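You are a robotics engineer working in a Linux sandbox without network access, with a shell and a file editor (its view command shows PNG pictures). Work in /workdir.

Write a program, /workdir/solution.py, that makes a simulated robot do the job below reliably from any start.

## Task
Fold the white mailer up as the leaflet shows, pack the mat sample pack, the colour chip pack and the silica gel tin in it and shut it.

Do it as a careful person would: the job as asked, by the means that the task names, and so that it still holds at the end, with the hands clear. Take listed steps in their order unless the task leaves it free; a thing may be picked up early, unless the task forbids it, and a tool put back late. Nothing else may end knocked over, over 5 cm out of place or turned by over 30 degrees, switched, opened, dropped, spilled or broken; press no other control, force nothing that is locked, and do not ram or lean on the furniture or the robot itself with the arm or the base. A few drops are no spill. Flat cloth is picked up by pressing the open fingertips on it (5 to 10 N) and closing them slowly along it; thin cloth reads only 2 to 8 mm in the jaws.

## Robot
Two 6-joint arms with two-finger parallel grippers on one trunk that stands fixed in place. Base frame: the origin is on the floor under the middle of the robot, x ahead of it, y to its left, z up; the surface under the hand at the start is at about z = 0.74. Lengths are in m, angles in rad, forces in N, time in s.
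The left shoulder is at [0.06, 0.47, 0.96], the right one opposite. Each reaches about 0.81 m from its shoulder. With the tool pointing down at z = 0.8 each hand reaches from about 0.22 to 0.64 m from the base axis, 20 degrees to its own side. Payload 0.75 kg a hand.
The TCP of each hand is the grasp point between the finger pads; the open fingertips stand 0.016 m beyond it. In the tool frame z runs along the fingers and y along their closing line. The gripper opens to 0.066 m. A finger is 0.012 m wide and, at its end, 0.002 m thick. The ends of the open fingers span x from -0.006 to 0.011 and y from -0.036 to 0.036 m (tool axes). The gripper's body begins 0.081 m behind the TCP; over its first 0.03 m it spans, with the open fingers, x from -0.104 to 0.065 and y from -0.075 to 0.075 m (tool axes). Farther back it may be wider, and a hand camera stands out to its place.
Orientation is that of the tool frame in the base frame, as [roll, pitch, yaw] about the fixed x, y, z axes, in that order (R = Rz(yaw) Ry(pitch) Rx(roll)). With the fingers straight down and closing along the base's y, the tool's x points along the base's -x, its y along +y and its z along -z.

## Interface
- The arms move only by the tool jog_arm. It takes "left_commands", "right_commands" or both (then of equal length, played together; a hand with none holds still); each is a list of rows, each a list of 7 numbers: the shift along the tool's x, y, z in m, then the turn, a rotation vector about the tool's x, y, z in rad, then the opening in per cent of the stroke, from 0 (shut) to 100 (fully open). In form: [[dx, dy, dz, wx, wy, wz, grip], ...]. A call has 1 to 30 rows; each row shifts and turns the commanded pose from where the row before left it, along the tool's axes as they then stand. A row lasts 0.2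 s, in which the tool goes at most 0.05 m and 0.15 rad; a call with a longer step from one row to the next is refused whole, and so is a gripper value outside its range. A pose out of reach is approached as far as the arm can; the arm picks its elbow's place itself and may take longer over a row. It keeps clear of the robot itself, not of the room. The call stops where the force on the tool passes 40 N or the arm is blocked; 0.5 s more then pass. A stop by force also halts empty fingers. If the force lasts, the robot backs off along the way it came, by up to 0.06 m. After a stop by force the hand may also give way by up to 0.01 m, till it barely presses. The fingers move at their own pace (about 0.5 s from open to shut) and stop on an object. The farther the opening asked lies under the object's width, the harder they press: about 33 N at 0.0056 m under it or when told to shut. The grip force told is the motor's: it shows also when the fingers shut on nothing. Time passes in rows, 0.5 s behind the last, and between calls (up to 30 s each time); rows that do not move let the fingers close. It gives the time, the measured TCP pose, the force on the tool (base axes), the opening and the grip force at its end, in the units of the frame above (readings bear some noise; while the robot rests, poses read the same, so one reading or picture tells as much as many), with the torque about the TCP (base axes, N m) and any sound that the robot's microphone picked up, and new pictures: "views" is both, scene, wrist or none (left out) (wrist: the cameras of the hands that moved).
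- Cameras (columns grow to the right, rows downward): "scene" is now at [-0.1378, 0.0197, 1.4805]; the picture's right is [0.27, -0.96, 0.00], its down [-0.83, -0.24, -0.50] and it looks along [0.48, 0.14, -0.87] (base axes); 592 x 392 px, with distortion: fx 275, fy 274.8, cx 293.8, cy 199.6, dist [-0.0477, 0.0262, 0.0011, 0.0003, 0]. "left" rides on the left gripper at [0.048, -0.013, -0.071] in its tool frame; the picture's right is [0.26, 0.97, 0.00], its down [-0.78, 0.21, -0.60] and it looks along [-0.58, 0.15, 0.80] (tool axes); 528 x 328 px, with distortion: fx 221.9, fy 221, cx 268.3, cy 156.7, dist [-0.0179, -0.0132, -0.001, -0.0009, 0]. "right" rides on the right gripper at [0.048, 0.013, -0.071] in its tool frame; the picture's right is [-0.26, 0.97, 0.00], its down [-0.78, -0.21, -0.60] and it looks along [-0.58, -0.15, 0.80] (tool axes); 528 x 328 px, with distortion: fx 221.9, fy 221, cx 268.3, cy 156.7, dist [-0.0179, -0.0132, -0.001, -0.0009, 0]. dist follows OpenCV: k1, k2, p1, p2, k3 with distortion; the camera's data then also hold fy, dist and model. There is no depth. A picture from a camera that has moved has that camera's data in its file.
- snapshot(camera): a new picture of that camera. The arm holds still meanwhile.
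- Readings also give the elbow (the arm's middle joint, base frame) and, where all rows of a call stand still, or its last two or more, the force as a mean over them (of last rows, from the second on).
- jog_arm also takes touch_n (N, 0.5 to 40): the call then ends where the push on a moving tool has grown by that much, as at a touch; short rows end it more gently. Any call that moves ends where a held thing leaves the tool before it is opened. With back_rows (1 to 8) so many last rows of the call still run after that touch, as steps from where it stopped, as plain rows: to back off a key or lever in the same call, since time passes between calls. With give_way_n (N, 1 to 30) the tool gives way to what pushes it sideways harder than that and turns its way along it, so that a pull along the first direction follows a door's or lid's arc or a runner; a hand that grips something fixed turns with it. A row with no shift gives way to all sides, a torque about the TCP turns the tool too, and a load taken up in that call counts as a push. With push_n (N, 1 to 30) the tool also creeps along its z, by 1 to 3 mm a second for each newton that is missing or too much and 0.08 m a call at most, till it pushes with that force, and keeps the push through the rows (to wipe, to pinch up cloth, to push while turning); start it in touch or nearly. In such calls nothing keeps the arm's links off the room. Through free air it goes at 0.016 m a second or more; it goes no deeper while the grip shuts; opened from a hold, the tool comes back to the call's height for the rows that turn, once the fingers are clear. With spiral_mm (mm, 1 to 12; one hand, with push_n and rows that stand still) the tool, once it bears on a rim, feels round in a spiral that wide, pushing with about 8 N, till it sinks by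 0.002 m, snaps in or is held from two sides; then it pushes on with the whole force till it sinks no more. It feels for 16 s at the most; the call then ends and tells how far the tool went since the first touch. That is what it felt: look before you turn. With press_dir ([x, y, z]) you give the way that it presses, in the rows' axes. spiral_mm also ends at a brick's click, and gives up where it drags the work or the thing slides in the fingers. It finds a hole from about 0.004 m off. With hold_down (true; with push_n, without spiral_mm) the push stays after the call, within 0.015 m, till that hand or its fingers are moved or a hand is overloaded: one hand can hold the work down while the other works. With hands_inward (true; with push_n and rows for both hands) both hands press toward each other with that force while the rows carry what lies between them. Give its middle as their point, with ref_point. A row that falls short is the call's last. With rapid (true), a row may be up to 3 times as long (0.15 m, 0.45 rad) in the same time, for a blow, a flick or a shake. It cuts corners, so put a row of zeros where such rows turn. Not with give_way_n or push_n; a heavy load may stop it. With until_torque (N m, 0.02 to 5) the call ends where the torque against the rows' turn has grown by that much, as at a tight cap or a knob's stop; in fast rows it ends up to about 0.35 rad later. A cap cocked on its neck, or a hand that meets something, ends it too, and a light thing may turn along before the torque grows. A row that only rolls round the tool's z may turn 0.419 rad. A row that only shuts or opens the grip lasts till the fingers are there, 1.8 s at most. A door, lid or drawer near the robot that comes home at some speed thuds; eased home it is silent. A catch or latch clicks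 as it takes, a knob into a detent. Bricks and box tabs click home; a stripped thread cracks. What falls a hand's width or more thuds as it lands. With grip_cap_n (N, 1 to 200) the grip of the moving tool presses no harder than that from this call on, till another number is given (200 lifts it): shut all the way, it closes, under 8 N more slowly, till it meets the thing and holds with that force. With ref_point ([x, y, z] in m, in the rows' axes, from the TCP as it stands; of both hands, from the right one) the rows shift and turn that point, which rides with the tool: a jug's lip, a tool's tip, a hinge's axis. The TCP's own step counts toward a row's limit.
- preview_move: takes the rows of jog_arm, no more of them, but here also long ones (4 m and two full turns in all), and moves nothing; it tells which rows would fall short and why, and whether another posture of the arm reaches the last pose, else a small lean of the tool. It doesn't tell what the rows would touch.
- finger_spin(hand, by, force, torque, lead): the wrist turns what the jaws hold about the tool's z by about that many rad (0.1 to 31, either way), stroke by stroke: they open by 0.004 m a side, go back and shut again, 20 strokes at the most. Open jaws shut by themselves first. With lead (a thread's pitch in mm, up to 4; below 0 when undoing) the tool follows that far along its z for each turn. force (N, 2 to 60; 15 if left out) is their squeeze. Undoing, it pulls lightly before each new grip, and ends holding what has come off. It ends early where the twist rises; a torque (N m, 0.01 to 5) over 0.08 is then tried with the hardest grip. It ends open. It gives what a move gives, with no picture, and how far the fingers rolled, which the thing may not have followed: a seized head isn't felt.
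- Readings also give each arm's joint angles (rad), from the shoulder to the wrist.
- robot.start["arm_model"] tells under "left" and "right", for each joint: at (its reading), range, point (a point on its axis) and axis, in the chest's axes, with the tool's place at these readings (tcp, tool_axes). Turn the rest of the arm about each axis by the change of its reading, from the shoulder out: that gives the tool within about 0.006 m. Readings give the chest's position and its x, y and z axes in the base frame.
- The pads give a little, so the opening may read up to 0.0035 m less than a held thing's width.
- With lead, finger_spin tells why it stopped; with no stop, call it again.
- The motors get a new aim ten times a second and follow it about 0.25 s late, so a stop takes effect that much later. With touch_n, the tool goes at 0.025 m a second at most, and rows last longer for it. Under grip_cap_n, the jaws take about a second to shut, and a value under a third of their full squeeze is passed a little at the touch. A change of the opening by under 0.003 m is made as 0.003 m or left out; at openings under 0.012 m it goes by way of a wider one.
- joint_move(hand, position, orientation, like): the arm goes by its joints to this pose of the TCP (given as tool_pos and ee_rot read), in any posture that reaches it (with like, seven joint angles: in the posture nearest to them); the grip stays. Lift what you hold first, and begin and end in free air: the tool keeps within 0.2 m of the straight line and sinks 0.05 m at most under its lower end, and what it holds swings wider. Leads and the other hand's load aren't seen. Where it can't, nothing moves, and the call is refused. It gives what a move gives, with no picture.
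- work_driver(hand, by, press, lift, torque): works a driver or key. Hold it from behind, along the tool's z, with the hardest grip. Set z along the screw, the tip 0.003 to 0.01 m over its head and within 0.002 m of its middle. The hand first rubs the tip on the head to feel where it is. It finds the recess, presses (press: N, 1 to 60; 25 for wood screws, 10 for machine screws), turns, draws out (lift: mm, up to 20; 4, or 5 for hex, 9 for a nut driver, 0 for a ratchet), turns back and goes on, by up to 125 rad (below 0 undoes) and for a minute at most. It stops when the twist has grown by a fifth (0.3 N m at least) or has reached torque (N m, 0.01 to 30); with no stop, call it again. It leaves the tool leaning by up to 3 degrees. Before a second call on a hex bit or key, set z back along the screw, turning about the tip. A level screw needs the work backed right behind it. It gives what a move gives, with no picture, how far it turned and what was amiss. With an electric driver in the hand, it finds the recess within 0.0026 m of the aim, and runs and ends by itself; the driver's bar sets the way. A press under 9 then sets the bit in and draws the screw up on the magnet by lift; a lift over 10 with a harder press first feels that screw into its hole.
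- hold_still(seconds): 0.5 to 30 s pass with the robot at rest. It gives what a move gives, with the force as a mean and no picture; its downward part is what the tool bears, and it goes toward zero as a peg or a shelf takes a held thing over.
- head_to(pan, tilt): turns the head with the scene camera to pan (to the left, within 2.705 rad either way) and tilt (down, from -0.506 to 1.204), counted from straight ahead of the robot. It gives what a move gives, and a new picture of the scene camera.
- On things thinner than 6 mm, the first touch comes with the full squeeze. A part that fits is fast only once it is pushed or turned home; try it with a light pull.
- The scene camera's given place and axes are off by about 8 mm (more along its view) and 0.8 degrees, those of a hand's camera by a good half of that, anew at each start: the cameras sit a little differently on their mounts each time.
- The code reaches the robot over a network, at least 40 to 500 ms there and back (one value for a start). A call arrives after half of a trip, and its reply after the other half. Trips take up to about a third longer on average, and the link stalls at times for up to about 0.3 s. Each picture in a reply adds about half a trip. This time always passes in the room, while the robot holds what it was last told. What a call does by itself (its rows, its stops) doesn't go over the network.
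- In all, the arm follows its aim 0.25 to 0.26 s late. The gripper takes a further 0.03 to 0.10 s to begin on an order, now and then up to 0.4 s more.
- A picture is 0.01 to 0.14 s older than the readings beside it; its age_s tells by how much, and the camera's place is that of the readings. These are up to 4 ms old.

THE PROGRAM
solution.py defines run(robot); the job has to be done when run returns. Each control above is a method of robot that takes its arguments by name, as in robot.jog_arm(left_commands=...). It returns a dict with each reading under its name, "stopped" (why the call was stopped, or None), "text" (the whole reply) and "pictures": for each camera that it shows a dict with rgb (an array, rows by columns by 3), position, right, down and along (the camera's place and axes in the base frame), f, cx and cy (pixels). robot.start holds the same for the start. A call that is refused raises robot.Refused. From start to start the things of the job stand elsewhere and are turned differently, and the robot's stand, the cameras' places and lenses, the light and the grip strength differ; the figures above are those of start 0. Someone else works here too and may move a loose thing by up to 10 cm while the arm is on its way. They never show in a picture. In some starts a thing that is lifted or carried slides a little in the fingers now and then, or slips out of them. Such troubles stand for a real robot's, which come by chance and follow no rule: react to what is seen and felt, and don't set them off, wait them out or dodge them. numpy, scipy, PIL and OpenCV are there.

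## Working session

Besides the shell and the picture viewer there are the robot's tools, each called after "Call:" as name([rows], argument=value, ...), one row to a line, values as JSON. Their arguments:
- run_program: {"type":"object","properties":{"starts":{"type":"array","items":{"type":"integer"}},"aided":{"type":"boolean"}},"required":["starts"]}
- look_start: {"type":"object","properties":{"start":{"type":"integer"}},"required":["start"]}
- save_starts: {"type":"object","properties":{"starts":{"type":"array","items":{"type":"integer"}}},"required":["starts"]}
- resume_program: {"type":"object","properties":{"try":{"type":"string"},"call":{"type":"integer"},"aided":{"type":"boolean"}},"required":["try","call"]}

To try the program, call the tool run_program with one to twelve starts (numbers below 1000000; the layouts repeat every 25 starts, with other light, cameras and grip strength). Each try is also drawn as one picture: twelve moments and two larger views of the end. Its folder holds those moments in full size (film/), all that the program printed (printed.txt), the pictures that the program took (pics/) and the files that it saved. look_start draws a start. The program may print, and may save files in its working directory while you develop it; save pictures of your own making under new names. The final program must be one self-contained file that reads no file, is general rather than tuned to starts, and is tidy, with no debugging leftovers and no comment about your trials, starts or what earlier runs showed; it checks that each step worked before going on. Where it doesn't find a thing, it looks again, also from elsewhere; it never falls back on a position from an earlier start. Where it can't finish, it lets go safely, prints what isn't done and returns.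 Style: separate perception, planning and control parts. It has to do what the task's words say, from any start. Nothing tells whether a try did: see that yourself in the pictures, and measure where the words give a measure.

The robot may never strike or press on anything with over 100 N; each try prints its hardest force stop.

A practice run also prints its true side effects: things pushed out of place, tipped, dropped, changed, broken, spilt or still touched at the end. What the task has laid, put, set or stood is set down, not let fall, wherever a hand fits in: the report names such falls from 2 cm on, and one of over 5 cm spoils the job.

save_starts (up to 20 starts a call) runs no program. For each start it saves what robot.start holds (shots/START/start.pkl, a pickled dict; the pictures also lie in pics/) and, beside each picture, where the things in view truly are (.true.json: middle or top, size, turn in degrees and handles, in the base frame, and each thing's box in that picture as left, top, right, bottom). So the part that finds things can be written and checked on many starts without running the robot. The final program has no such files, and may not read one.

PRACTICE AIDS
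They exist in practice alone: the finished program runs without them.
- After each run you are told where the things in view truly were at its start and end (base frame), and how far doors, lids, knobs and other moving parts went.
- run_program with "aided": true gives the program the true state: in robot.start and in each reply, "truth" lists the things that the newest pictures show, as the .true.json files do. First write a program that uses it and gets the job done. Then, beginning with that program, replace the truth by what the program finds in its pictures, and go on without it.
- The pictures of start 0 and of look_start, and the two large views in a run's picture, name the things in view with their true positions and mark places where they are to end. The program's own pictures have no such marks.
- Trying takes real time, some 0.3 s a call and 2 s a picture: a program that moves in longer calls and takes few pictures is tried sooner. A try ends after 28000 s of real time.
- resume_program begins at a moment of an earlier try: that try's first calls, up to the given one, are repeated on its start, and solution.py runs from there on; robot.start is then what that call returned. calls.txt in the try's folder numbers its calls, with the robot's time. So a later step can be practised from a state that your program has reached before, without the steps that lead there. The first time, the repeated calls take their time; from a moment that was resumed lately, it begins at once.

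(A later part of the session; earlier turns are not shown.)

```bash
cd /workdir && cat src/d_planning.py
```

```text
# ======================================================================================
# Planning
# ======================================================================================

def parked(hand):
    return Goal([0.27, 0.42 * SIDE[hand], 0.98], pointing(-25 * SIDE[hand], 85))


def choose_bend(hand, goals):
    """The wrist's bend with which a path can be followed, and the room that it leaves to the limits."""
    steps = goals[:1] + [between(a, b, share) for a, b in zip(goals, goals[1:]) for share in spaced(
        0, 1, 1 / max(1, np.linalg.norm(b.tip - a.tip) / 0.02, np.linalg.norm(turn_of(a.axes.T @ b.axes)) / 0.08))]
    best = (1, -1.0)
    for bend in (1, -1):
        qs = [posture(hand, step.tip, step.axes, bend) for step in steps]
        if all(q is not None for q in qs) and np.abs(np.diff(qs, axis=0)).max(initial=0) < 0.9:
            qs = np.array(qs)
            room = min(np.min(qs - Q_MIN), np.min(Q_MAX - qs), np.abs(qs[:, 4]).min())
            best = max(best, (bend, room if bend > 0 else 0.15 * room), key=lambda option: option[1])
    return best


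def hand_cloud(hand, tip, axes, opening):
    return tip + np.vstack([box_points(*box, 0.025) for box in hand_boxes(hand, opening)]) @ axes.T


LEAN = 0.25         # the leaflet leans back by at least this part of the height


def leaflet_cloud(bounds):
    return np.array([[x + LEAN * height, y, TABLE + height]
                     for x, y in bounds[::2] if x < 0.85 for height in np.arange(0, 0.28, 0.03)]).reshape(-1, 3)


class Travel:
    """Plans joint moves that keep a hand clear of some points, the table and the robot's deck."""

    MARGIN = 0.03
    DECK = (0.215, 0.835)         # the deck ends at this x, and this is its top

    def __init__(self, hand, opening, obstacles, load=0.0):
        self.hand, self.obstacles, self.boxes = hand, obstacles, hand_boxes(hand, opening)
        if load:
            self.boxes = np.vstack([self.boxes, [[(-load, -0.03, -0.012), (load, 0.03, 0.008)]]])
        self.corners = np.vstack([box_points(*box, 1.0) for box in self.boxes])

    def clearance(self, tip, axes, floor=TABLE + 0.012):
        corners, points = tip + self.corners @ axes.T, (self.obstacles - tip) @ axes
        points = points[np.linalg.norm(points - [0, 0, -0.1], axis=1) < 0.19][:, None]
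        apart = np.maximum(self.boxes[:, 0] - points, points - self.boxes[:, 1])
        apart = np.linalg.norm(np.maximum(apart, 0), axis=2) + np.minimum(apart.max(2), 0)
        return min(apart.min(initial=1.0), corners[:, 2].min() - floor,
                   np.maximum(corners[:, 0] - self.DECK[0], corners[:, 2] - self.DECK[1]).min())

    def risk(self, start, end):
        """The cost of one move between two postures: one, and more for coming close or swinging wide."""
        shares = np.r_[0, spaced(0, 1, 0.09 / max(np.abs(end - start)[:3].max() * 2, np.abs(end - start).max(), 0.3))]
        poses = [forward(self.hand, start + share * (end - start)) for share in shares]
        places = np.array([place for place, _ in poses])
        astray = np.linalg.norm(places - places[0] - shares[:, None] * (places[-1] - places[0]), axis=1).max()
        if astray > 0.17 or places[:, 2].min() < min(places[0, 2], places[-1, 2]) - 0.04:
            return 1e4
        gaps = np.array([self.clearance(place + axes @ TIP, axes) for place, axes in poses])
        wanted = np.clip(min(gaps[0], gaps[-1]) - 0.002, 0.015, self.MARGIN)
        return 1 + np.sum(np.maximum(wanted - gaps, 0) ** 2) / (5 * MM) ** 2

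    def around(self, goal, bend):
        """Stations near a goal, farther from the work, each with its posture and the risk between the two."""
        side, home = SIDE[self.hand], posture(self.hand, goal.tip, goal.axes, bend)
        stations = []
        for shift in ((0, 0, 0.07), (0, 0.08 * side, 0.05), (-0.02, 0.03 * side, 0.15), (-0.04, 0.14 * side, 0.14),
                      (-0.08, 0.08 * side, 0.22)):
            station = goal.but(shift)
            q = posture(self.hand, station.tip, station.axes, bend)
            if home is not None and q is not None:
                stations.append(([(station, bend)], q, self.risk(home, q)))
        return stations

    def plan(self, joints, goal, bend, detour=False):
        """Goals with their wrist bends that lead from a posture to a goal; with detour, by the parking place."""
        end, rest = posture(self.hand, goal.tip, goal.axes, bend), parked(self.hand)
        if end is None:
            raise Trouble(f'the {self.hand} hand does not reach {np.round(goal.tip, 3)}')
        if not detour and self.risk(joints, end) < 1.5:
            return [(goal, bend)]
        place, axes = forward(self.hand, joints)
        exits = [([], joints, 0.0)] + self.around(Goal(place + axes @ TIP, axes), np.copysign(1, joints[4]))
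        entries = [([], end, 0.0)] + self.around(goal, bend)
        middle = posture(self.hand, rest.tip, rest.axes)
        out, into = (min([(risk + self.risk(q, middle), legs) for legs, q, risk in stations], key=lambda o: o[0])
                     for stations in (exits, entries))
        best = (out[0] + into[0], out[1] + [(rest, 1)] + into[1])
        for (first, start, risk), (last, stop, more) in [(a, b) for a in exits for b in entries if not detour]:
            if risk + more + 1 < best[0]:
                best = min(best, (risk + more + self.risk(start, stop), first + last), key=lambda option: option[0])
        return best[1] + [(goal, bend)]


def viewpoint(hand, target, swing, elevation, roll, distance):
    """A goal from which the hand's camera looks at a target, or as near to it as is in reach."""
    side = SIDE[hand]
    axes = pointing(bearing(hand, target) + swing * side, elevation, roll * side)
    eye = target - distance * axes @ [-0.577, 0.153 * side, 0.802]
    tip = eye + axes @ (TIP - [0.048, -0.013 * side, -0.071])
    tip[2] = max(tip[2], TABLE + 0.09)
    for _ in range(20):
        q = posture(hand, tip, axes)
        if q is not None and q[2] > 0.45 and q[4] > 0.25:
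            return Goal(tip, axes)
        tip[:2] += 0.015 * unit(shoulder(hand)[:2] - tip[:2])
    return None


def finger_ends(axes, opening, sides=(1, -1)):
    """Corners of the fingers' ends, from the point between them."""
    return np.array([[x * MM, side * (opening / 2 + y * MM), 0.0]
                     for side in sides for x in (-5.5, 5.5) for y in (0, 2.6)]) @ axes.T


def finger_toward(axes, direction):
    """The side of the finger that lies farther in a direction."""
    return np.sign(axes[:, 1] @ direction)


def touching(point, normal, axes, opening=0.0, sides=(1, -1)):
    """A goal with the ends of these fingers on the surface through a point."""
    ends = finger_ends(axes, opening, sides)
    middle = ends.mean(0)
    return Goal(point - middle - normal * np.min((ends - middle) @ normal), axes, opening)


def pressing(point, axes, opening=0.0):
    """Goals that set the fingertips on a level surface."""
    return [touching(point + UP * height * MM, UP, axes, opening) for height in (30, 5, -1.5)]


# ------------------------------------------------------------------------- working a crease

MARK, HAND_AT = {1: '+', -1: '-'}, {1: 'right', -1: 'left'}
CREASE_STRENGTH = 1.15          # N m for each metre of crease while it gives
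CREASE_LENGTH = {'front': 189, 'back': 189, 'lid': 175, 'tuck': 165, 'front ear': 57, 'back ear': 57,
                 'wing': 92, 'outer': 107, 'top': 99, 'inner': 99}


def crease_torque(name):
    return CREASE_STRENGTH * CREASE_LENGTH[name.rstrip('+-')] * MM


def resting(fold):
    """The fold to which a crease springs back after it was held there."""
    return 0.595 * fold


def outer_normal(shape, name):
    return -shape.frame(name)[1][:, 2]


def push_on(shape, name, point, crease):
    """The force square on a panel's outer face that makes a crease give."""
    inward = -outer_normal(shape, name)
    panel = PANELS[crease]
    lever = np.cross(point - shape.at(panel.pivot, crease), inward) @ shape.frame(crease)[1] @ panel.axis
    return inward * crease_torque(crease) / max(lever, 0.025)


def on_face(shape, name, place, axes, opening=0.0, sides=(1, -1)):
    """A goal with fingertips behind a place on a panel's outer face, and the fingers just touching the panel."""
    normal = outer_normal(shape, name)
    goal = touching(shape.at([*place, 0], name), normal, axes, opening, sides)
    rim = (shape.at(np.c_[RIMS[name][0], np.zeros(len(RIMS[name][0]))], name) - goal.tip) @ axes / MM
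    gap, half = 0.0, opening / 2 / MM
    for side in sides:
        faces = np.array([[0, 0, 1], [0, 0, -1], [-1, 0, 0.34], [1, 0, 0.21], [0, side, 0.41], [0, -side, -0.085]])
        depths = [0, 97, 5.5, 5.5, half + 2.6, -half] - rim @ faces.T
        rates = faces @ (normal @ axes) + 1e-9
        leaving = np.min(np.where(rates < 0, -depths / rates, np.inf), 1)
        entering = np.max(np.where(rates > 0, -depths / rates, -np.inf), 1)
        gap = np.max(leaving[entering < leaving], initial=gap)
    return goal.but(normal * gap * MM)


def pinching(foot, outward, upright, tilt, span):
    """A goal with one fingertip at foot and the other that far outward, raised by tilt degrees."""
    axes = turn(np.cross(outward, UP) * np.radians(tilt)) @ upright
    return Goal(foot + axes[:, 1] * finger_toward(axes, outward) * span / 2, axes, span)


def blend(*keys, step=7.0):
    """Rows of numbers that lead through the key rows, their first number in small steps."""
    keys = np.array(keys, float)
    return np.vstack([keys[:1]] + [a + share * (b - a) for a, b in zip(keys, keys[1:])
                                   for share in spaced(0, 1, step / max(abs(b[0] - a[0]), 1e-6))[:, None]])


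def sided(box, s, azimuth, elevation, roll, lean=0.0):
    """Tool axes for work on the + side, or their mirror image for the - side, leaning away from the lid."""
    return turn(box.axes[:, 0] * np.radians(lean)) @ box.tool(90 + s * (azimuth - 90), elevation, s * roll)


class Stroke:
    """A fingertip's way while it bends a crease: goals with the folds that they are to bring about."""

    def __init__(self, hand, crease, away):
        self.hand, self.crease, self.away = hand, crease, away
        self.folds, self.goals = [], []

    def add(self, shape, name, goal, crease=None, squeeze=0.0):
        """Append a goal; its push grows over the first degrees to what makes the crease give."""
        self.folds.append(shape.folds[self.crease])
        share = min(1.0, (self.folds[-1] - self.folds[0]) / 25)
        along = shape.frame(name)[1] @ PANELS[name].outward
        self.goals.append(goal.but(push=0.85 * share * push_on(shape, name, goal.tip, crease or self.crease)
                                   - squeeze * along))

    def way_in(self):
        first = self.goals[0].but(push=np.zeros(3))
        return [first.but(self.away + UP * 0.07), first.but(self.away + UP * 0.015), first.but(self.away), first]

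    def way_back(self):
        """Back along the way until the flap has sprung back."""
        rest = resting(self.folds[-1])
        return [goal.but(push=goal.push * np.clip((fold - rest) / (self.folds[-1] - rest), 0, 1))
                for fold, goal in zip(self.folds[::-1], self.goals[::-1]) if fold > rest - 22][1::2]


def stretch(keys, start, end, step=7.0):
    """Rows for folds from start to end, the other numbers read off between the key rows."""
    keys, folds = np.array(keys, float), np.r_[start, spaced(start, end, step)]
    return np.column_stack([folds] + [np.interp(folds, keys[:, 0], column) for column in keys.T[1:]])


def flap_stroke(box, s, crease, name, keys, start, end, away, squeeze=0.0):
    """Bend a crease by the outer face of a panel, with the finger that lies on that side.

    Each key row gives a fold, the place on the panel, the tool's azimuth, elevation and roll, and the opening.
    """
    stroke = Stroke(HAND_AT[s], crease, box.axes @ np.multiply(away, [s, 1, 1]) * MM)
    for fold, x, y, azimuth, elevation, roll, opening in stretch(keys, start, end):
        shape, axes = box.folded({crease: fold}), sided(box, s, azimuth, elevation, roll)
        side = finger_toward(axes, outer_normal(shape, name))
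        goal = on_face(shape, name, (s * x, y), axes, opening * MM, [side] if opening else (1, -1))
        stroke.add(shape, name, goal, crease, squeeze * np.clip((55 - fold) / 20, 0, 1))
    return stroke


def front_stroke(box, start, end, x=40):
    keys = ((10, x, -108, 92, 68, -90, 66), (30, x, -102, 95, 66, -90, 66), (60, x, -100, 100, 64, -90, 45),
            (95, x, -100, 105, 62, -90, 38))
    return flap_stroke(box, 1, 'front', 'front', keys, start, end, (0, -18, 0), 5.0)


def back_stroke(box, start, end):
    """Raise the back wall by the lid, with the fingers astride its wing."""
    keys = ((9, 72, 178, 165, 30, 70, 66), (20, 72, 178, 170, 24, 60, 66), (35, 72, 178, 180, 18, 58, 66),
            (50, 72, 178, 188, 16, 45, 66), (75, 68, 180, 200, 26, 20, 66), (100, 60, 182, 205, 34, 5, 66),
            (149, 60, 182, 205, 36, 0, 66))
    return flap_stroke(box, 1, 'back', 'lid', keys, start, end, (85, 0, 0))


def ear_stroke(box, wall, s):
    name = wall + ' ear' + MARK[s]
    keys = {'front': ((0, 130, -76, 168, 46, 0, 0), (140, 130, -76, 166, 45, 0, 0)),
            'back': ((0, 132, 74, 182, 41, -125, 0), (60, 130, 76, 168, 45, -100, 0),
                     (140, 130, 76, 166, 39, -100, 0))}[wall]
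    return flap_stroke(box, s, name, name, keys, min(box.folds[name], 60) - 12, 142, (30, 5 * np.sign(keys[0][2]), 0))


def side_names(s):
    return [name + MARK[s] for name in ('outer', 'top', 'inner')]


def raising_stroke(box, s):
    """Scoop a side wall up with the outer finger."""
    outer, top, inner = side_names(s)
    stroke, bent = Stroke(HAND_AT[s], outer, box.axes @ [0.02 * s, 0, 0]), box.folds[inner]
    for _, *folds, depth, elevation, roll, lean, opening in blend(
            (0, 0, 0, bent, 0.4 * bent, 67, -70, 2, 60), (25, 12, 6, max(bent, 27), 14, 66, -72, 6, 60),
            (100, 90, 8, 29, 22, 65, -78, 10, 50)):
        shape, axes = box.folded(dict(zip((outer, top, inner), folds))), sided(box, s, 180, elevation, roll, lean)
        goal = on_face(shape, inner, ((224.7 - depth) * s, 0), axes, opening * MM,
                       [finger_toward(axes, s * box.axes[:, 0])])
        stroke.add(shape, inner, goal, outer, 3.5 * np.clip(2 - folds[0] / 15, 0, 1))
    return stroke


def rolling_stroke(box, s):
    """Push a raised side wall over and down with the inner finger, while the outer one backs it.

    The finger starts close to the narrow top panel, so that its crease gives before the inner wall's.
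    """
    names, outward = side_names(s), s * box.axes[:, 0]
    rest = [box.folds[name] for name in names]
    stroke = Stroke(HAND_AT[s], names[0], 0.02 * outer_normal(box, names[2]))
    for _, *folds, reach, elevation, roll, slack, force in blend(
            (0, *rest, 12, 62, -52, 25, 0), (40, 89, rest[1] + 3, rest[2] + 4, 9, 62, -70, 15, 2),
            (65, 91, 25, 32, 8, 64, -76, 10, 11), (125, 90, 88, 40, 11, 68, -84, 8, 8),
            (150, 90, 90, 58, 28, 79, -90, 5, 4), (170, 90, 86, 75, 42, 91, -90, 4, 3)):
        shape = box.folded(dict(zip(names, np.maximum(folds, rest))))
        axes = sided(box, s, 180, elevation, roll, 12)
        side = finger_toward(axes, -outward)
        pusher = on_face(shape, names[2], ((166.2 + reach) * s, 0), axes, 0.0, [side]).tip
        across, normal = -side * axes[:, 1], outer_normal(shape, names[0])
        room = (shape.at([130 * s, 0, 0], names[0]) - pusher) @ normal + slack * MM
        opening = np.clip(room / max(across @ normal, 0.1), 0.013, STROKE)
        stroke.add(shape, names[2], Goal(pusher + across * opening / 2, axes, opening), names[2])
        stroke.goals[-1].push = -force * outer_normal(shape, names[2])
    return stroke


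def holding(shape, name, place, heading, flip, opening=0.0, tilt=0.0):
    """A goal with the fingertips on both faces of a panel, pointing along it; heading is counted from its X."""
    frame = shape.frame(name)[1] @ rot_z(np.radians(heading)) @ rot_y(np.radians(tilt))
    axes = np.column_stack([flip * frame[:, 1], flip * frame[:, 2], frame[:, 0]])
    return Goal(shape.at([*place, CARD / 2], name), axes, opening)


# ------------------------------------------------------------------------ shutting the lid

def on_lid(box, fold, opening=0.0):
    """A grip on the lid, across its wing."""
    return holding(box.folded({'lid': fold}), 'lid', (74, 186), 180, 1, opening)


def on_wing(box, s, lid, wing, opening=0.0):
    shape = box.folded({'lid': lid, 'wing+': wing, 'wing-': wing})
    return holding(shape, 'wing' + MARK[s], (112 * s, 184), -90 - 9 * s, s, opening, -3)


def on_tuck(box, lid, tuck, opening=0.0):
    return holding(box.folded({'lid': lid, 'tuck': tuck}), 'tuck', (68, 245), 192, -1, opening)


def over_corner(shape, on_flap, hover, slack):
    """A goal with one fingertip on the tuck flap and the other on the lid, astride the crease between them."""
    crease, slant = PANELS['tuck'].pivot[1], np.radians(20)
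    flap, lid = shape.at([10, crease + on_flap, -slack], 'tuck'), shape.at([10, crease - 24, -hover], 'lid')
    across = unit(flap - lid)
    square = np.cross(across, shape.axes[:, 0])
    square *= -np.sign(square[2])
    along = turn(-across * slant) @ square
    return Goal((flap + lid) / 2 - square * 5.5 * MM * np.sin(slant),
                np.column_stack([np.cross(across, along), across, along]), np.linalg.norm(flap - lid))


def shutting_goals(box):
    """Curl the tuck flap in with one finger while the other brings the lid down, then guide it home."""
    lid, tuck, goals = box.folds['lid'], box.folds['tuck'], []
    for _, *folds, on_flap, hover, slack, inward, downward in blend(
            (0, lid, tuck, 38, 5, 0, 0, 0), (30, lid + 6, max(tuck, 80), 37, 4, 0, 3, 0),
            (55, max(lid + 7, 52), 105, 34, 1, 0, 5, 1), (66, max(lid + 8, 57), 117, 32, 0, 0, 5.5, 2),
            (76, 67, 114, 31, 0, 0, 5, 3), (84, 73, 103, 28, 0, 10, 1, 5), (100, 88, 92, 25, 0, 18, 0, 7), step=4):
        shape = box.folded(dict(zip(('lid', 'tuck'), folds)))
        push = -inward * outer_normal(shape, 'tuck') - downward * outer_normal(shape, 'lid')
        goals.append(over_corner(shape, on_flap, hover, slack).but(push=push))
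    return goals


# ----------------------------------------------------------------------- carrying a pack

def gripping(pack, half_turns, lean):
    """A goal with the open fingertips beside a pack's long sides, leaning along its length."""
    axes = pointing(np.degrees(pack.yaw) + 180 * half_turns, 90 - lean)
    return Goal(pack.origin + UP * (6 + 5 * np.sin(np.radians(abs(lean)))) * MM, axes, STROKE)


def grip_room(travel, goal):
    """The room that a grip leaves to the arm's limits; below zero if it cannot be taken."""
    bend, room = choose_bend(travel.hand, [goal.but(UP * 0.08), goal])
    if bend < 0 or min(travel.clearance(goal.tip + UP * height, goal.axes, 0) for height in (0, 0.04)) < 2 * MM:
        return -1.0
    return min(room, 0.35)


def plan_carry(travel, pack, target, steepest):
    """The lean and the half turns of grips on a pack and at its target: the most upright that leave room."""
    best, free = (0.02, None), Travel(travel.hand, STROKE, np.zeros((0, 3)))
    for lean in range(-steepest, steepest + 1, 10):
        rooms = [max((grip_room(around, gripping(place, half_turns, lean)), half_turns) for half_turns in (0, 1))
                 for around, place in ((travel, pack), (free, target))]
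        merit = min(rooms[0][0], rooms[1][0]) * (1 - abs(lean) / 100)
        if merit > best[0]:
            best = (merit, (lean, rooms[0][1], rooms[1][1]))
    return best[1]


def plan_drag(travel, pack):
    """Goals that set the fingertips on a pack, and a shift that takes it toward easy reach; or None."""
    way = np.array([0.4, 0.36 * SIDE[travel.hand], TABLE]) - pack.origin
    way *= min(1.0, 0.08 / np.linalg.norm(way))
    spot, best = pack.origin + UP * pack.size[2] + 0.01 * unit(way), (0.02, None)
    for swing, elevation, roll in product(range(-150, 181, 30), (75, 60, 45), (0, 180)):
        path = pressing(spot, pointing(bearing(travel.hand, spot) + swing, elevation, roll))
        room = min(grip_room(travel, path[-1]), choose_bend(travel.hand, [*path, path[-1].but(way)])[1])
        best = max(best, (room * elevation / 75, (path, way)), key=lambda option: option[0])
    return best[1]


def work_area(poses):
    """Points that the packs have to keep clear of: where the blank passes, and where the hands go low."""
    low = np.vstack([box_points((0.27, -0.28), (0.68, 0.28), 0.015), box_points((0.48, -0.32), (0.68, -0.28), 0.015)])
    return np.vstack([np.c_[low, np.full(len(low), TABLE)]] + [pose.cloud() for pose in poses])


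def crowds(pack, other):
    """Whether a pack leaves no room for the other, or for the fingers that will grip it."""
    fingers = other.origin + box_points((-0.015, -0.05, 0), (0.015, 0.05, 0), 0.01) @ other.axes.T
    return pack.gap(np.vstack([other.cloud(0.01), fingers])) < 0.012


def parking_places(pack, hand, others, area):
    """Places for a pack beside the work, the handiest first."""
    places = [pack.placed(x, y * SIDE[hand], 0.0)
              for x, y in product(np.arange(0.31, 0.56, 0.03), (0.335, 0.37, 0.405, 0.44))]
    places = [place for place in places if place.gap(area) > 0.02
              and not any(crowds(place, other) or crowds(other, place) for other in others)]
    handy = np.array([{MAT: 0.43, CHIPS: 0.34, TIN: 0.49}[pack.name], 0.37 * SIDE[hand], TABLE])
    return sorted(places, key=lambda place: np.linalg.norm(place.origin - handy))


# ------------------------------------------------------------------ sliding the flat blank

BENCH = Mailer(0.415, 0.0, -np.pi / 2)      # where the mailer is worked on: lid away from the robot
NEAREST = 0.365                             # no nearer than this can its front flap be pinched
BALANCE = np.array([0.0, 70.0, 0.0])        # the blank is turned about this place


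def kept_back(mailer, bounds):
    """The mailer drawn toward the robot as far as it takes to stay clear of the leaflet."""
    x, y, z = mailer.cloud().T
    overlap = np.max(x + 8 * MM - LEAN * (z - TABLE) - np.interp(y, bounds[:, 1], bounds[:, 0]))
    return mailer.placed(mailer.x - max(overlap, 0), mailer.y, mailer.yaw)


def bench_for(box, bounds):
    """Where a mailer of this shape is to stand."""
    places = [kept_back(box.placed(BENCH.x, y, BENCH.yaw), bounds) for y in (0.0, 0.025, -0.025)]
    place = next((place for place in places if place.x > NEAREST + 0.01), max(places, key=lambda place: place.x))
    return place.placed(max(place.x, NEAREST), place.y, place.yaw)


def slide_poses(box, target, bounds):
    """The mailer's poses on the way to a target. A long turn is made in front of the robot."""
    swing, start, end = wrap(target.yaw - box.yaw), box.at(BALANCE), target.at(BALANCE)
    poses = []
    for share in np.linspace(0, 1, 13 + int(abs(swing) * 4)):
        yaw, middle = box.yaw + share * swing, start + share * (end - start)
        poses.append(box.placed(*(middle - rot_z(yaw) @ BALANCE * MM)[:2], yaw))
    return poses[:1] + [kept_back(pose, bounds) for pose in poses[1:-1]] + poses[-1:]


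def lies_flat(box, place):
    """Whether fingertips at a place of the blank would bear on card that lies on the table."""
    flat = [PANELS[name] for name in PANELS if np.abs(box.face(name)[:, 2] - TABLE).max() < 7 * MM]
    probes = place[:2] + box_points((-7, -7), (7, 7), 14)
    return np.all(np.max([panel.depth(probes) for panel in flat], 0) > -0.5)


def plan_slide(poses):
    """A place on the blank for each hand's fingertips, their axes, and the poses as far as they take it."""
    tools = {hand: pointing(-85 * SIDE[hand], 66) for hand in SIDE}
    best = (1, 0.0, None)
    for middle in (0, 35, 70):
        for angle in np.radians(np.arange(0, 360, 10)):
            arm = (115 if middle == 0 else 98) * np.array([np.cos(angle), np.sin(angle), 0])
            places = {hand: [0, middle, CARD] + SIDE[hand] * arm for hand in SIDE}
            count, squareness = 0, np.inf
            for pose in poses if all(lies_flat(poses[0], place) for place in places.values()) else ():
                tips = {hand: pose.at(places[hand]) for hand in SIDE}
                apart = (tips['left'][1] - tips['right'][1]) / np.linalg.norm(2 * arm * MM)
                if apart < 0.76 or any(tip[0] < 0.275 or posture(hand, tip, tools[hand]) is None
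                                       for hand, tip in tips.items()):
                    break
                count, squareness = count + 1, min(squareness, apart)
            best = max(best, (count, squareness + middle * 5e-4, places), key=lambda option: option[:2])
    if best[0] < 2:
        raise Trouble('the mailer lies out of reach')
    return best[2], tools, poses[:best[0]]
```

```bash
cd /workdir && cat src/c_control.py dev.py; cat lg.sh mk.sh
```

```text
# ======================================================================================
# Control
# ======================================================================================

GIVE = np.array([11, 2.6, 2.5, 12, 4, 30]) * 1e-3         # rad by which a joint yields to 1 N m
STICK = np.array([2.2, 3.2, 2.2, 2.4, 2.8, 2.2]) * 1e-3   # rad by which friction holds it back
GRIND = np.array([0, 1.25, 1.1, 0, 0, 0]) * 1e-3          # and how that grows per N m of load


def weight_torques(hand, q):
    _, tool, axes, points = linkage(hand, q)
    base, elbow, wrist = points[0], points[2], points[3]
    masses = np.array([0.79, 0.32, 0.41, 0.115, 0.65])
    centres = np.array([base + 0.72 * (elbow - base), elbow + 0.35 * (wrist - elbow),
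                        elbow + 0.85 * (wrist - elbow), wrist + 0.047 * tool[:, 2],
                        wrist + 0.1 * tool[:, 2] - 0.015 * tool[:, 0]])
    moments = np.cross(centres[None] - points[:, None], -9.81 * UP) * masses[None, :, None]
    return np.sum(np.einsum('jmk,jk->jm', moments, axes) * np.triu(np.ones((6, 5)), -1), 1)


class Goal:
    """Where the fingertips are to be, how far apart (None: as they are), and how they push."""

    def __init__(self, tip, axes, opening=None, push=(0.0, 0.0, 0.0)):
        self.tip, self.axes = np.array(tip, float), axes
        self.opening, self.push = opening, np.array(push, float)

    def but(self, shift=(0.0, 0.0, 0.0), **changes):
        values = dict(tip=self.tip + shift, axes=self.axes, opening=self.opening, push=self.push)
        return Goal(**(values | changes))


class Arm:
    """One arm's state, and the commands that make up for its sag, friction and offsets."""

    def __init__(self, hand, calibration):
        self.hand, self.calibration = hand, calibration
        self.goal = self.command = self.aim = None
        self.drag, self.effort, self.trim, self.bend = np.zeros(6), np.zeros(6), np.zeros(6), 1

    def read(self, reply):
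        self.tcp = np.array(reply[self.hand + '_tool_pos'], float)
        self.tool = Rotation.from_euler('xyz', reply[self.hand + '_ee_rot']).as_matrix()
        self.opening, self.force = reply[self.hand + '_opening'], np.array(reply[self.hand + '_contact_force'])
        self.torque = np.array(reply[self.hand + '_torque'])
        coarse = np.delete(reply[self.hand + '_joint angles'], 2)
        fine = inverse(self.hand, self.tcp, self.tool, np.copysign(1, coarse[4]))
        self.q = fine if fine is not None and np.abs(fine - coarse).max() < 0.012 else coarse

    @property
    def joints(self):
        return self.q + self.calibration.offsets[self.hand]

    @property
    def pose(self):
        """The fingertips' measured place and the tool's axes."""
        tcp, axes = forward(self.hand, self.joints)
        return tcp + axes @ TIP, axes

    def start_over(self):
        """After a stop the commanded pose is the measured one."""
        self.command, self.aim = (self.tcp, self.tool), self.joints
        self.goal = Goal(*self.pose, self.goal.opening)

    def seat(self, picture):
        """The camera's given pose in the tool frame."""
        place, axes = given_pose(picture)
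        return self.tool.T @ (place - self.tcp), self.tool.T @ axes

    def solve(self, goal):
        q = posture(self.hand, goal.tip, goal.axes, self.bend)
        if q is None:
            raise Trouble(f'the {self.hand} hand does not reach {np.round(goal.tip, 3)}')
        return q

    def order(self, q, push):
        """The joint command that brings the arm from its last aim to rest at q, pushing so."""
        tcp, tool, axes, points = linkage(self.hand, q)
        effort = np.cross(axes, tcp + tool @ TIP - points) @ push
        load = weight_torques(self.hand, q) - effort
        self.drag = np.clip(self.drag + (q - self.aim + GIVE * (effort - self.effort)) / 0.002, -1, 1)
        self.aim, self.effort = q, effort
        return (q - self.calibration.offsets[self.hand] + self.trim - GIVE * load
                + self.drag * (STICK + GRIND * np.abs(load)))

    def row_to(self, goal):
        """The jog row to a near goal. What exceeds a row's limits is left to the next one."""
        place, axes = forward(self.hand, self.order(self.solve(goal), goal.push))
        shift, twist = self.command[1].T @ (place - self.command[0]), turn_of(self.command[1].T @ axes)
        share = min(1.0, 0.049 / (np.linalg.norm(shift) + 1e-9), 0.148 / (np.linalg.norm(twist) + 1e-9))
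        shift, twist = shift * share, twist * share
        self.command = self.command[0] + self.command[1] @ shift, self.command[1] @ turn(twist)
        self.goal = goal
        return [*map(float, shift), *map(float, twist), float(np.clip(100 * goal.opening / STROKE, 0, 100))]


def between(start, end, share):
    return Goal(start.tip + share * (end.tip - start.tip),
                start.axes @ turn(share * turn_of(start.axes.T @ end.axes)),
                end.opening, start.push + share * (end.push - start.push))


class Refusal(Trouble):
    """The robot did not take a call, and nothing has moved."""


class Slip(Trouble):
    """What the jaws were closed on has given way or left them."""


class Hands:
    """Moves the two arms in true coordinates and takes the pictures."""

    def __init__(self, robot):
        self.robot, self.calibration = robot, Calibration()
        self.arms = {hand: Arm(hand, self.calibration) for hand in SIDE}
        self.clicks = 0
        self.take(robot.start)

    def take(self, reply):
        if 'left_tool_pos' in reply:
            for arm in self.arms.values():
                arm.read(reply)
        self.clicks += reply.get('text', '').count('click')
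        return reply

    def call(self, control, **arguments):
        try:
            return self.take(getattr(self.robot, control)(**arguments))
        except self.robot.Refused as refusal:
            raise Refusal(f'{control} was refused: {refusal}') from None

    def jump(self, hand, goal, bend):
        """Go through free air by the joints. This also makes the commanded pose known."""
        arm = self.arms[hand]
        arm.aim, arm.trim, arm.bend = arm.joints, np.zeros(6), bend
        q = arm.order(arm.solve(goal), goal.push)
        place, axes = forward(hand, q)
        reply = self.call('joint_move', hand=hand, position=place.tolist(), like=np.insert(q, 2, 0.0).tolist(),
                          orientation=Rotation.from_matrix(axes).as_euler('xyz').tolist())
        arm.command, arm.goal = (place, axes), goal.but(opening=arm.goal.opening if arm.goal else STROKE)
        self.check(reply, [hand])

    def check(self, reply, moved):
        if reply['stopped'] or 'approached as far' in reply['text']:
            for hand in SIDE:
                if hand in moved or hand + ' hand' in (reply['stopped'] or ''):
                    self.arms[hand].start_over()
            kind = Slip if 'left the tool' in (reply['stopped'] or '') else Trouble
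            raise kind(f'a move ended early: {reply["stopped"] or "out of reach"}')

    def move(self, paths, pace=0.025, **options):
        """Follow lists of goals on straight lines, both hands in step; pace is in metres a row."""
        last = {hand: self.arms[hand].goal for hand in paths}
        steps = {hand: [] for hand in paths}
        for index in range(max(map(len, paths.values()))):
            ends = {hand: path[min(index, len(path) - 1)] for hand, path in paths.items()}
            ends = {hand: end.but(opening=last[hand].opening) if end.opening is None else end
                    for hand, end in ends.items()}
            length = max(max(np.linalg.norm(end.tip - last[hand].tip) / pace,
                             np.linalg.norm(turn_of(last[hand].axes.T @ end.axes)) / min(0.11, 8 * pace),
                             np.linalg.norm(end.push - last[hand].push) / 4) for hand, end in ends.items())
            for hand, end in ends.items():
                steps[hand] += [between(last[hand], end, share) for share in spaced(0, 1, 1 / max(length, 1))]
            last = ends
        for hand, goals in steps.items():
            postures = [self.arms[hand].aim] + [self.arms[hand].solve(goal) for goal in goals]
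            if np.abs(np.diff(postures, axis=0)).max() > 0.9:
                raise Trouble(f'the {hand} wrist would have to turn over')
        rows = {hand: [self.arms[hand].row_to(goal) for goal in goals] for hand, goals in steps.items()}
        for first in range(0, len(next(iter(rows.values()))), 30):
            reply = self.call('jog_arm', **{hand + '_commands': rows[hand][first:first + 30] for hand in rows},
                              **options)
            self.check(reply, rows)

    def go(self, hand, *goals, **options):
        self.move({hand: list(goals)}, **options)

    def work(self, hand, *goals, **options):
        """Go to goals, also if the card gives way between the jaws."""
        for goal in goals:
            for _ in range(3):
                try:
                    self.go(hand, goal, goal, goal, **options)
                    break
                except Slip:
                    pass

    def settle(self, hand, within=1.0 * MM):
        """In free air, trim the joints' commands until the fingertips rest at their goal."""
        arm = self.arms[hand]
        for _ in range(3):
            if np.linalg.norm(arm.pose[0] - arm.goal.tip) < within:
                break
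            arm.trim = arm.trim + 0.8 * np.clip(arm.aim - arm.joints, -0.015, 0.015)
            self.go(hand, arm.goal)

    def wait(self, seconds):
        self.call('hold_still', seconds=seconds)

    def picture(self, camera):
        return self.call('snapshot', camera=camera)['pictures'][camera]

    def look(self, hand):
        arm, picture = self.arms[hand], self.picture(hand)
        return self.calibration.view(hand, picture, arm.q, arm.seat(picture))

    def look_from_head(self, pan, tilt):
        return View(self.call('head_to', pan=pan, tilt=tilt)['pictures']['scene'])


# ---------------------------------------------------------------- development harness
import pickle, os, time, traceback
np.set_printoptions(precision=1, suppress=True, linewidth=220)
_f = open('log.txt', 'w'); RESUME=None; STOP=None; EXP=None; MAXFAIL=3; TRACE=()
def log(*a): print(*a, file=_f, flush=True)
TN={'front wall':'front','back wall':'back','lid':'lid','tuck flap':'tuck'}
for _w,_m in (('left','-'),('right','+')):
    for _a,_b in (('outer wall','outer'),('wall top','top'),('inner wall','inner'),('front ear','front ear'),('back ear','back ear'),('lid wing','wing')): TN[f'{_w} {_a}']=_b+_m
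def short(k): return k.replace('front ear','FE').replace('back ear','BE').replace('outer','o').replace('inner','i').replace('top','t').replace('wing','w').replace('front','F').replace('back','B')
class Proxy:
    def __init__(s,robot,n=0): s.robot=robot; s.n=n; s.start=robot.start; s.Refused=robot.Refused; s.last=robot.start; s.F={}; s.P={}; s.said={}; s.step=''; s.note(robot.start)
    def note(s,r):
        for t in r.get('truth') or []:
            if t['name'][13:] in TN and 'now' in t: s.F[TN[t['name'][13:]]]=t['now']
            elif t['name']=='white mailer' or t['name'] in PACK_SIZES:
                p=np.r_[np.array(t['centre'])*1000,t['yaw'],t['tilt']]; s.P[t['name']]=p; o=s.said.setdefault(t['name'],p)
                if np.abs(p-o)[:2].max()>7 and not (s.step.startswith('slide') if t['name']=='white mailer' else t['name'] in s.step and 'find' not in s.step): log('   MOVED',s.n,t['name'][:6],o,'->',p)
                if np.abs(p-o)[:2].max()>7: s.said[t['name']]=p
    def __getattr__(s,name):
        def f(**k):
            try: r=getattr(s.robot,name)(**k)
            except s.Refused as e: s.n+=1; log('   refused',s.n,name,str(e)[:150]); raise
            s.n+=1; s.last=r; s.note(r)
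            ex=[l[:170] for l in r['text'].split('\n') if l and not l.startswith(('clock','left_','right_','chest','head','left joints','right joints','stops so'))]
            if ex and name!='snapshot': log('   !',s.n,*ex)
            if name=='jog_arm' and any(t in s.step for t in TRACE):
                f_=sys._getframe(1)
                while f_.f_code.co_name in ('call','move','go','work','settle','bear_down','both'): f_=f_.f_back
                log('    .',s.n,f'{f_.f_code.co_name}:{f_.f_lineno}',*[err(h,r) for h in SIDE if h+'_commands' in k],tru())
            return r
        return f
import sys
def tru(only=None):
    P=J.work.hands.robot; b=P.P.get('white mailer'); return ('' if b is None else f"[{b[0]:.0f},{b[1]:.0f},{b[3]:.0f},t{b[4]:.0f}] ")+' '.join(sorted(f"{short(k)}={v:.0f}" for k,v in P.F.items() if abs(v)>2.5 and (only is None or k.startswith(only)) and not (k[-1] in '+-' and k[0]!='w' and (1 if k[-1]=='+' else -1) in J.work.locked)))
def err(h,r=None):
    a=J.work.arms[h]
    if r: a.read(r)
    p,R=a.pose; A=(J.work.box or BENCH).axes; return f"{h[0]} e{np.round(A.T@(p-a.goal.tip)*1000).astype(int)} F{np.round(A.T@a.force).astype(int)} o{a.opening*1000:.1f}".replace('  ',' ').replace('[ ','[')
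def flat(o):
    if isinstance(o,Counter): return o
    if isinstance(o,dict): return {k:flat(v) for k,v in o.items()}
    if type(o) in (list,tuple): return type(o)(flat(v) for v in o)
    if type(o).__name__=='View': return ('VIEW',o.picture,o.place,o.axes,o.doubt)
    if type(o).__name__ in ('Goal','Mailer','Pack'): return ('OBJ',type(o).__name__,flat(o.__dict__))
    return o
def unflat(o):
    if isinstance(o,Counter): return o
    if isinstance(o,dict): return {k:unflat(v) for k,v in o.items()}
    if type(o) is tuple and len(o)==5 and isinstance(o[0],str) and o[0]=='VIEW': return View(*o[1:])
    if type(o) is tuple and len(o)==3 and isinstance(o[0],str) and o[0]=='OBJ':
        x=object.__new__(globals()[o[1]]); x.__dict__.update(unflat(o[2])); return x
    if type(o) in (list,tuple): return type(o)(unflat(v) for v in o)
    return o
def mark():
    W=J.work; P=W.hands.robot
    pickle.dump(flat(dict(n=P.n,F=P.F,P=P.P,tries=J.tries,work={k:v for k,v in W.__dict__.items() if k not in('hands','arms')},cal=W.hands.calibration.__dict__,arms={h:{k:v for k,v in a.__dict__.items() if k!='calibration'} for h,a in W.arms.items()})),open(f'mark{P.n}.pkl','wb'))
def diff(b):
    P=J.work.hands.robot; t=P.P.get('white mailer')
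    return ('' if t is None else f"d({b.x*1000-t[0]:.0f},{b.y*1000-t[1]:.0f},{np.degrees(wrap(b.yaw-np.radians(t[3]))):.0f}) ")+' '.join(f"{short(k)}:{v:.0f}" for k,v in b.folds.items() if (abs(P.F[k]-v)>4.5 and k[0]!='t' or abs(P.F[k]-v)>9 if k in P.F else abs(v)>2.5 and not P.F))
class Stop(Exception): pass
_attempt=Job.attempt
def attempt(s,name,step):
    P=s.work.hands.robot; P.step=name; n=P.n; t=time.time(); mark()
    if STOP and STOP in name or s.tries[name]>=MAXFAIL: log('stop before',name,n); raise Stop
    def wrapped():
        try: step()
        except Trouble as e:
            tb=[f for f in traceback.extract_tb(e.__traceback__) if f.name not in('wrapped','go','move','check','call')]; log('   TROUBLE',P.n,str(e)[:120],*[f'{f.name}:{f.lineno}' for f in tb],*[err(h) for h in SIDE if s.work.arms[h].goal],tru()); raise
    _attempt(s,name,wrapped); W=s.work
    x=''
    for k in PACK_SIZES:
        if k in name and k in P.P: x=f'true{P.P[k].astype(int)}'+(f' d({W.packs[k].x*1000-P.P[k][0]:.0f},{W.packs[k].y*1000-P.P[k][1]:.0f},{(np.degrees(W.packs[k].yaw)-P.P[k][3]+90)%180-90:.0f})' if k in W.packs else '')
    if 'calib' in name: x=f'foot {np.interp([-.08,0,.08],W.bounds[:,1],W.bounds[:,0])*1000} {[k[0] for k in W.packs]} {[len(q) for q in W.hands.calibration.series]}'
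    log(f'{n} {name.replace("the ","")} {time.time()-t:.0f}s:',x,*([tru(),'|',diff(W.box) if W.box else '',*SH] if not x or 'calib' in name else [])); SH.clear()
Job.attempt=attempt
SH=[]; _track=track
def track(views,shapes,fixed):
    f=_track(views,shapes,fixed); P=J.work.hands.robot; SH.append(f'{f.agreeing}/{f.expected}')
    pickle.dump(flat(dict(views=views,shapes=shapes,fixed=fixed,F=P.F,P=P.P,step=P.step,got=f.mailer)),open(f'survey{P.n}.pkl','wb')); return f
def run(robot):
    global J
    t0=time.time(); P=Proxy(robot); J=Job(P); W=J.work
    if RESUME:
        s=unflat(pickle.load(open(f'/workdir/runs/{RESUME[0]}/mark{RESUME[1]}.pkl','rb'))); P.n=s['n']; P.F=s['F']|P.F; P.P=s['P']|P.P; W.__dict__.update(s['work']); W.hands.calibration.__dict__.update(s['cal']); J.tries=Counter({k:min(v,1) for k,v in s['tries'].items()})
        for h,a in W.arms.items(): a.__dict__.update(s['arms'][h])
    try:
        log('END',EXP(W) if EXP else J.do()); W.park(); W.hands.wait(20); W.hands.picture('scene'); log('final',tru(),*[P.P.get(k) for k in PACK_SIZES])
    except Stop: pass
    except Exception: log(traceback.format_exc()[-900:])
    log('calls',P.n,'time',round(time.time()-t0),'cpu',round(time.process_time()))
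cd /workdir; for d in $(ls -d runs/* | tail -${1:-1}); do echo "#### $d"; ln -sfn $d last; cat $d/log.txt | cut -c1-260; done
cd /workdir; cat src/[a-e]_*.py dev.py "$@" > solution.py; python -m pyflakes solution.py 2>/dev/null | grep -v 'imported but\|redefinition' ; python -c "import ast;ast.parse(open('solution.py').read())"
```

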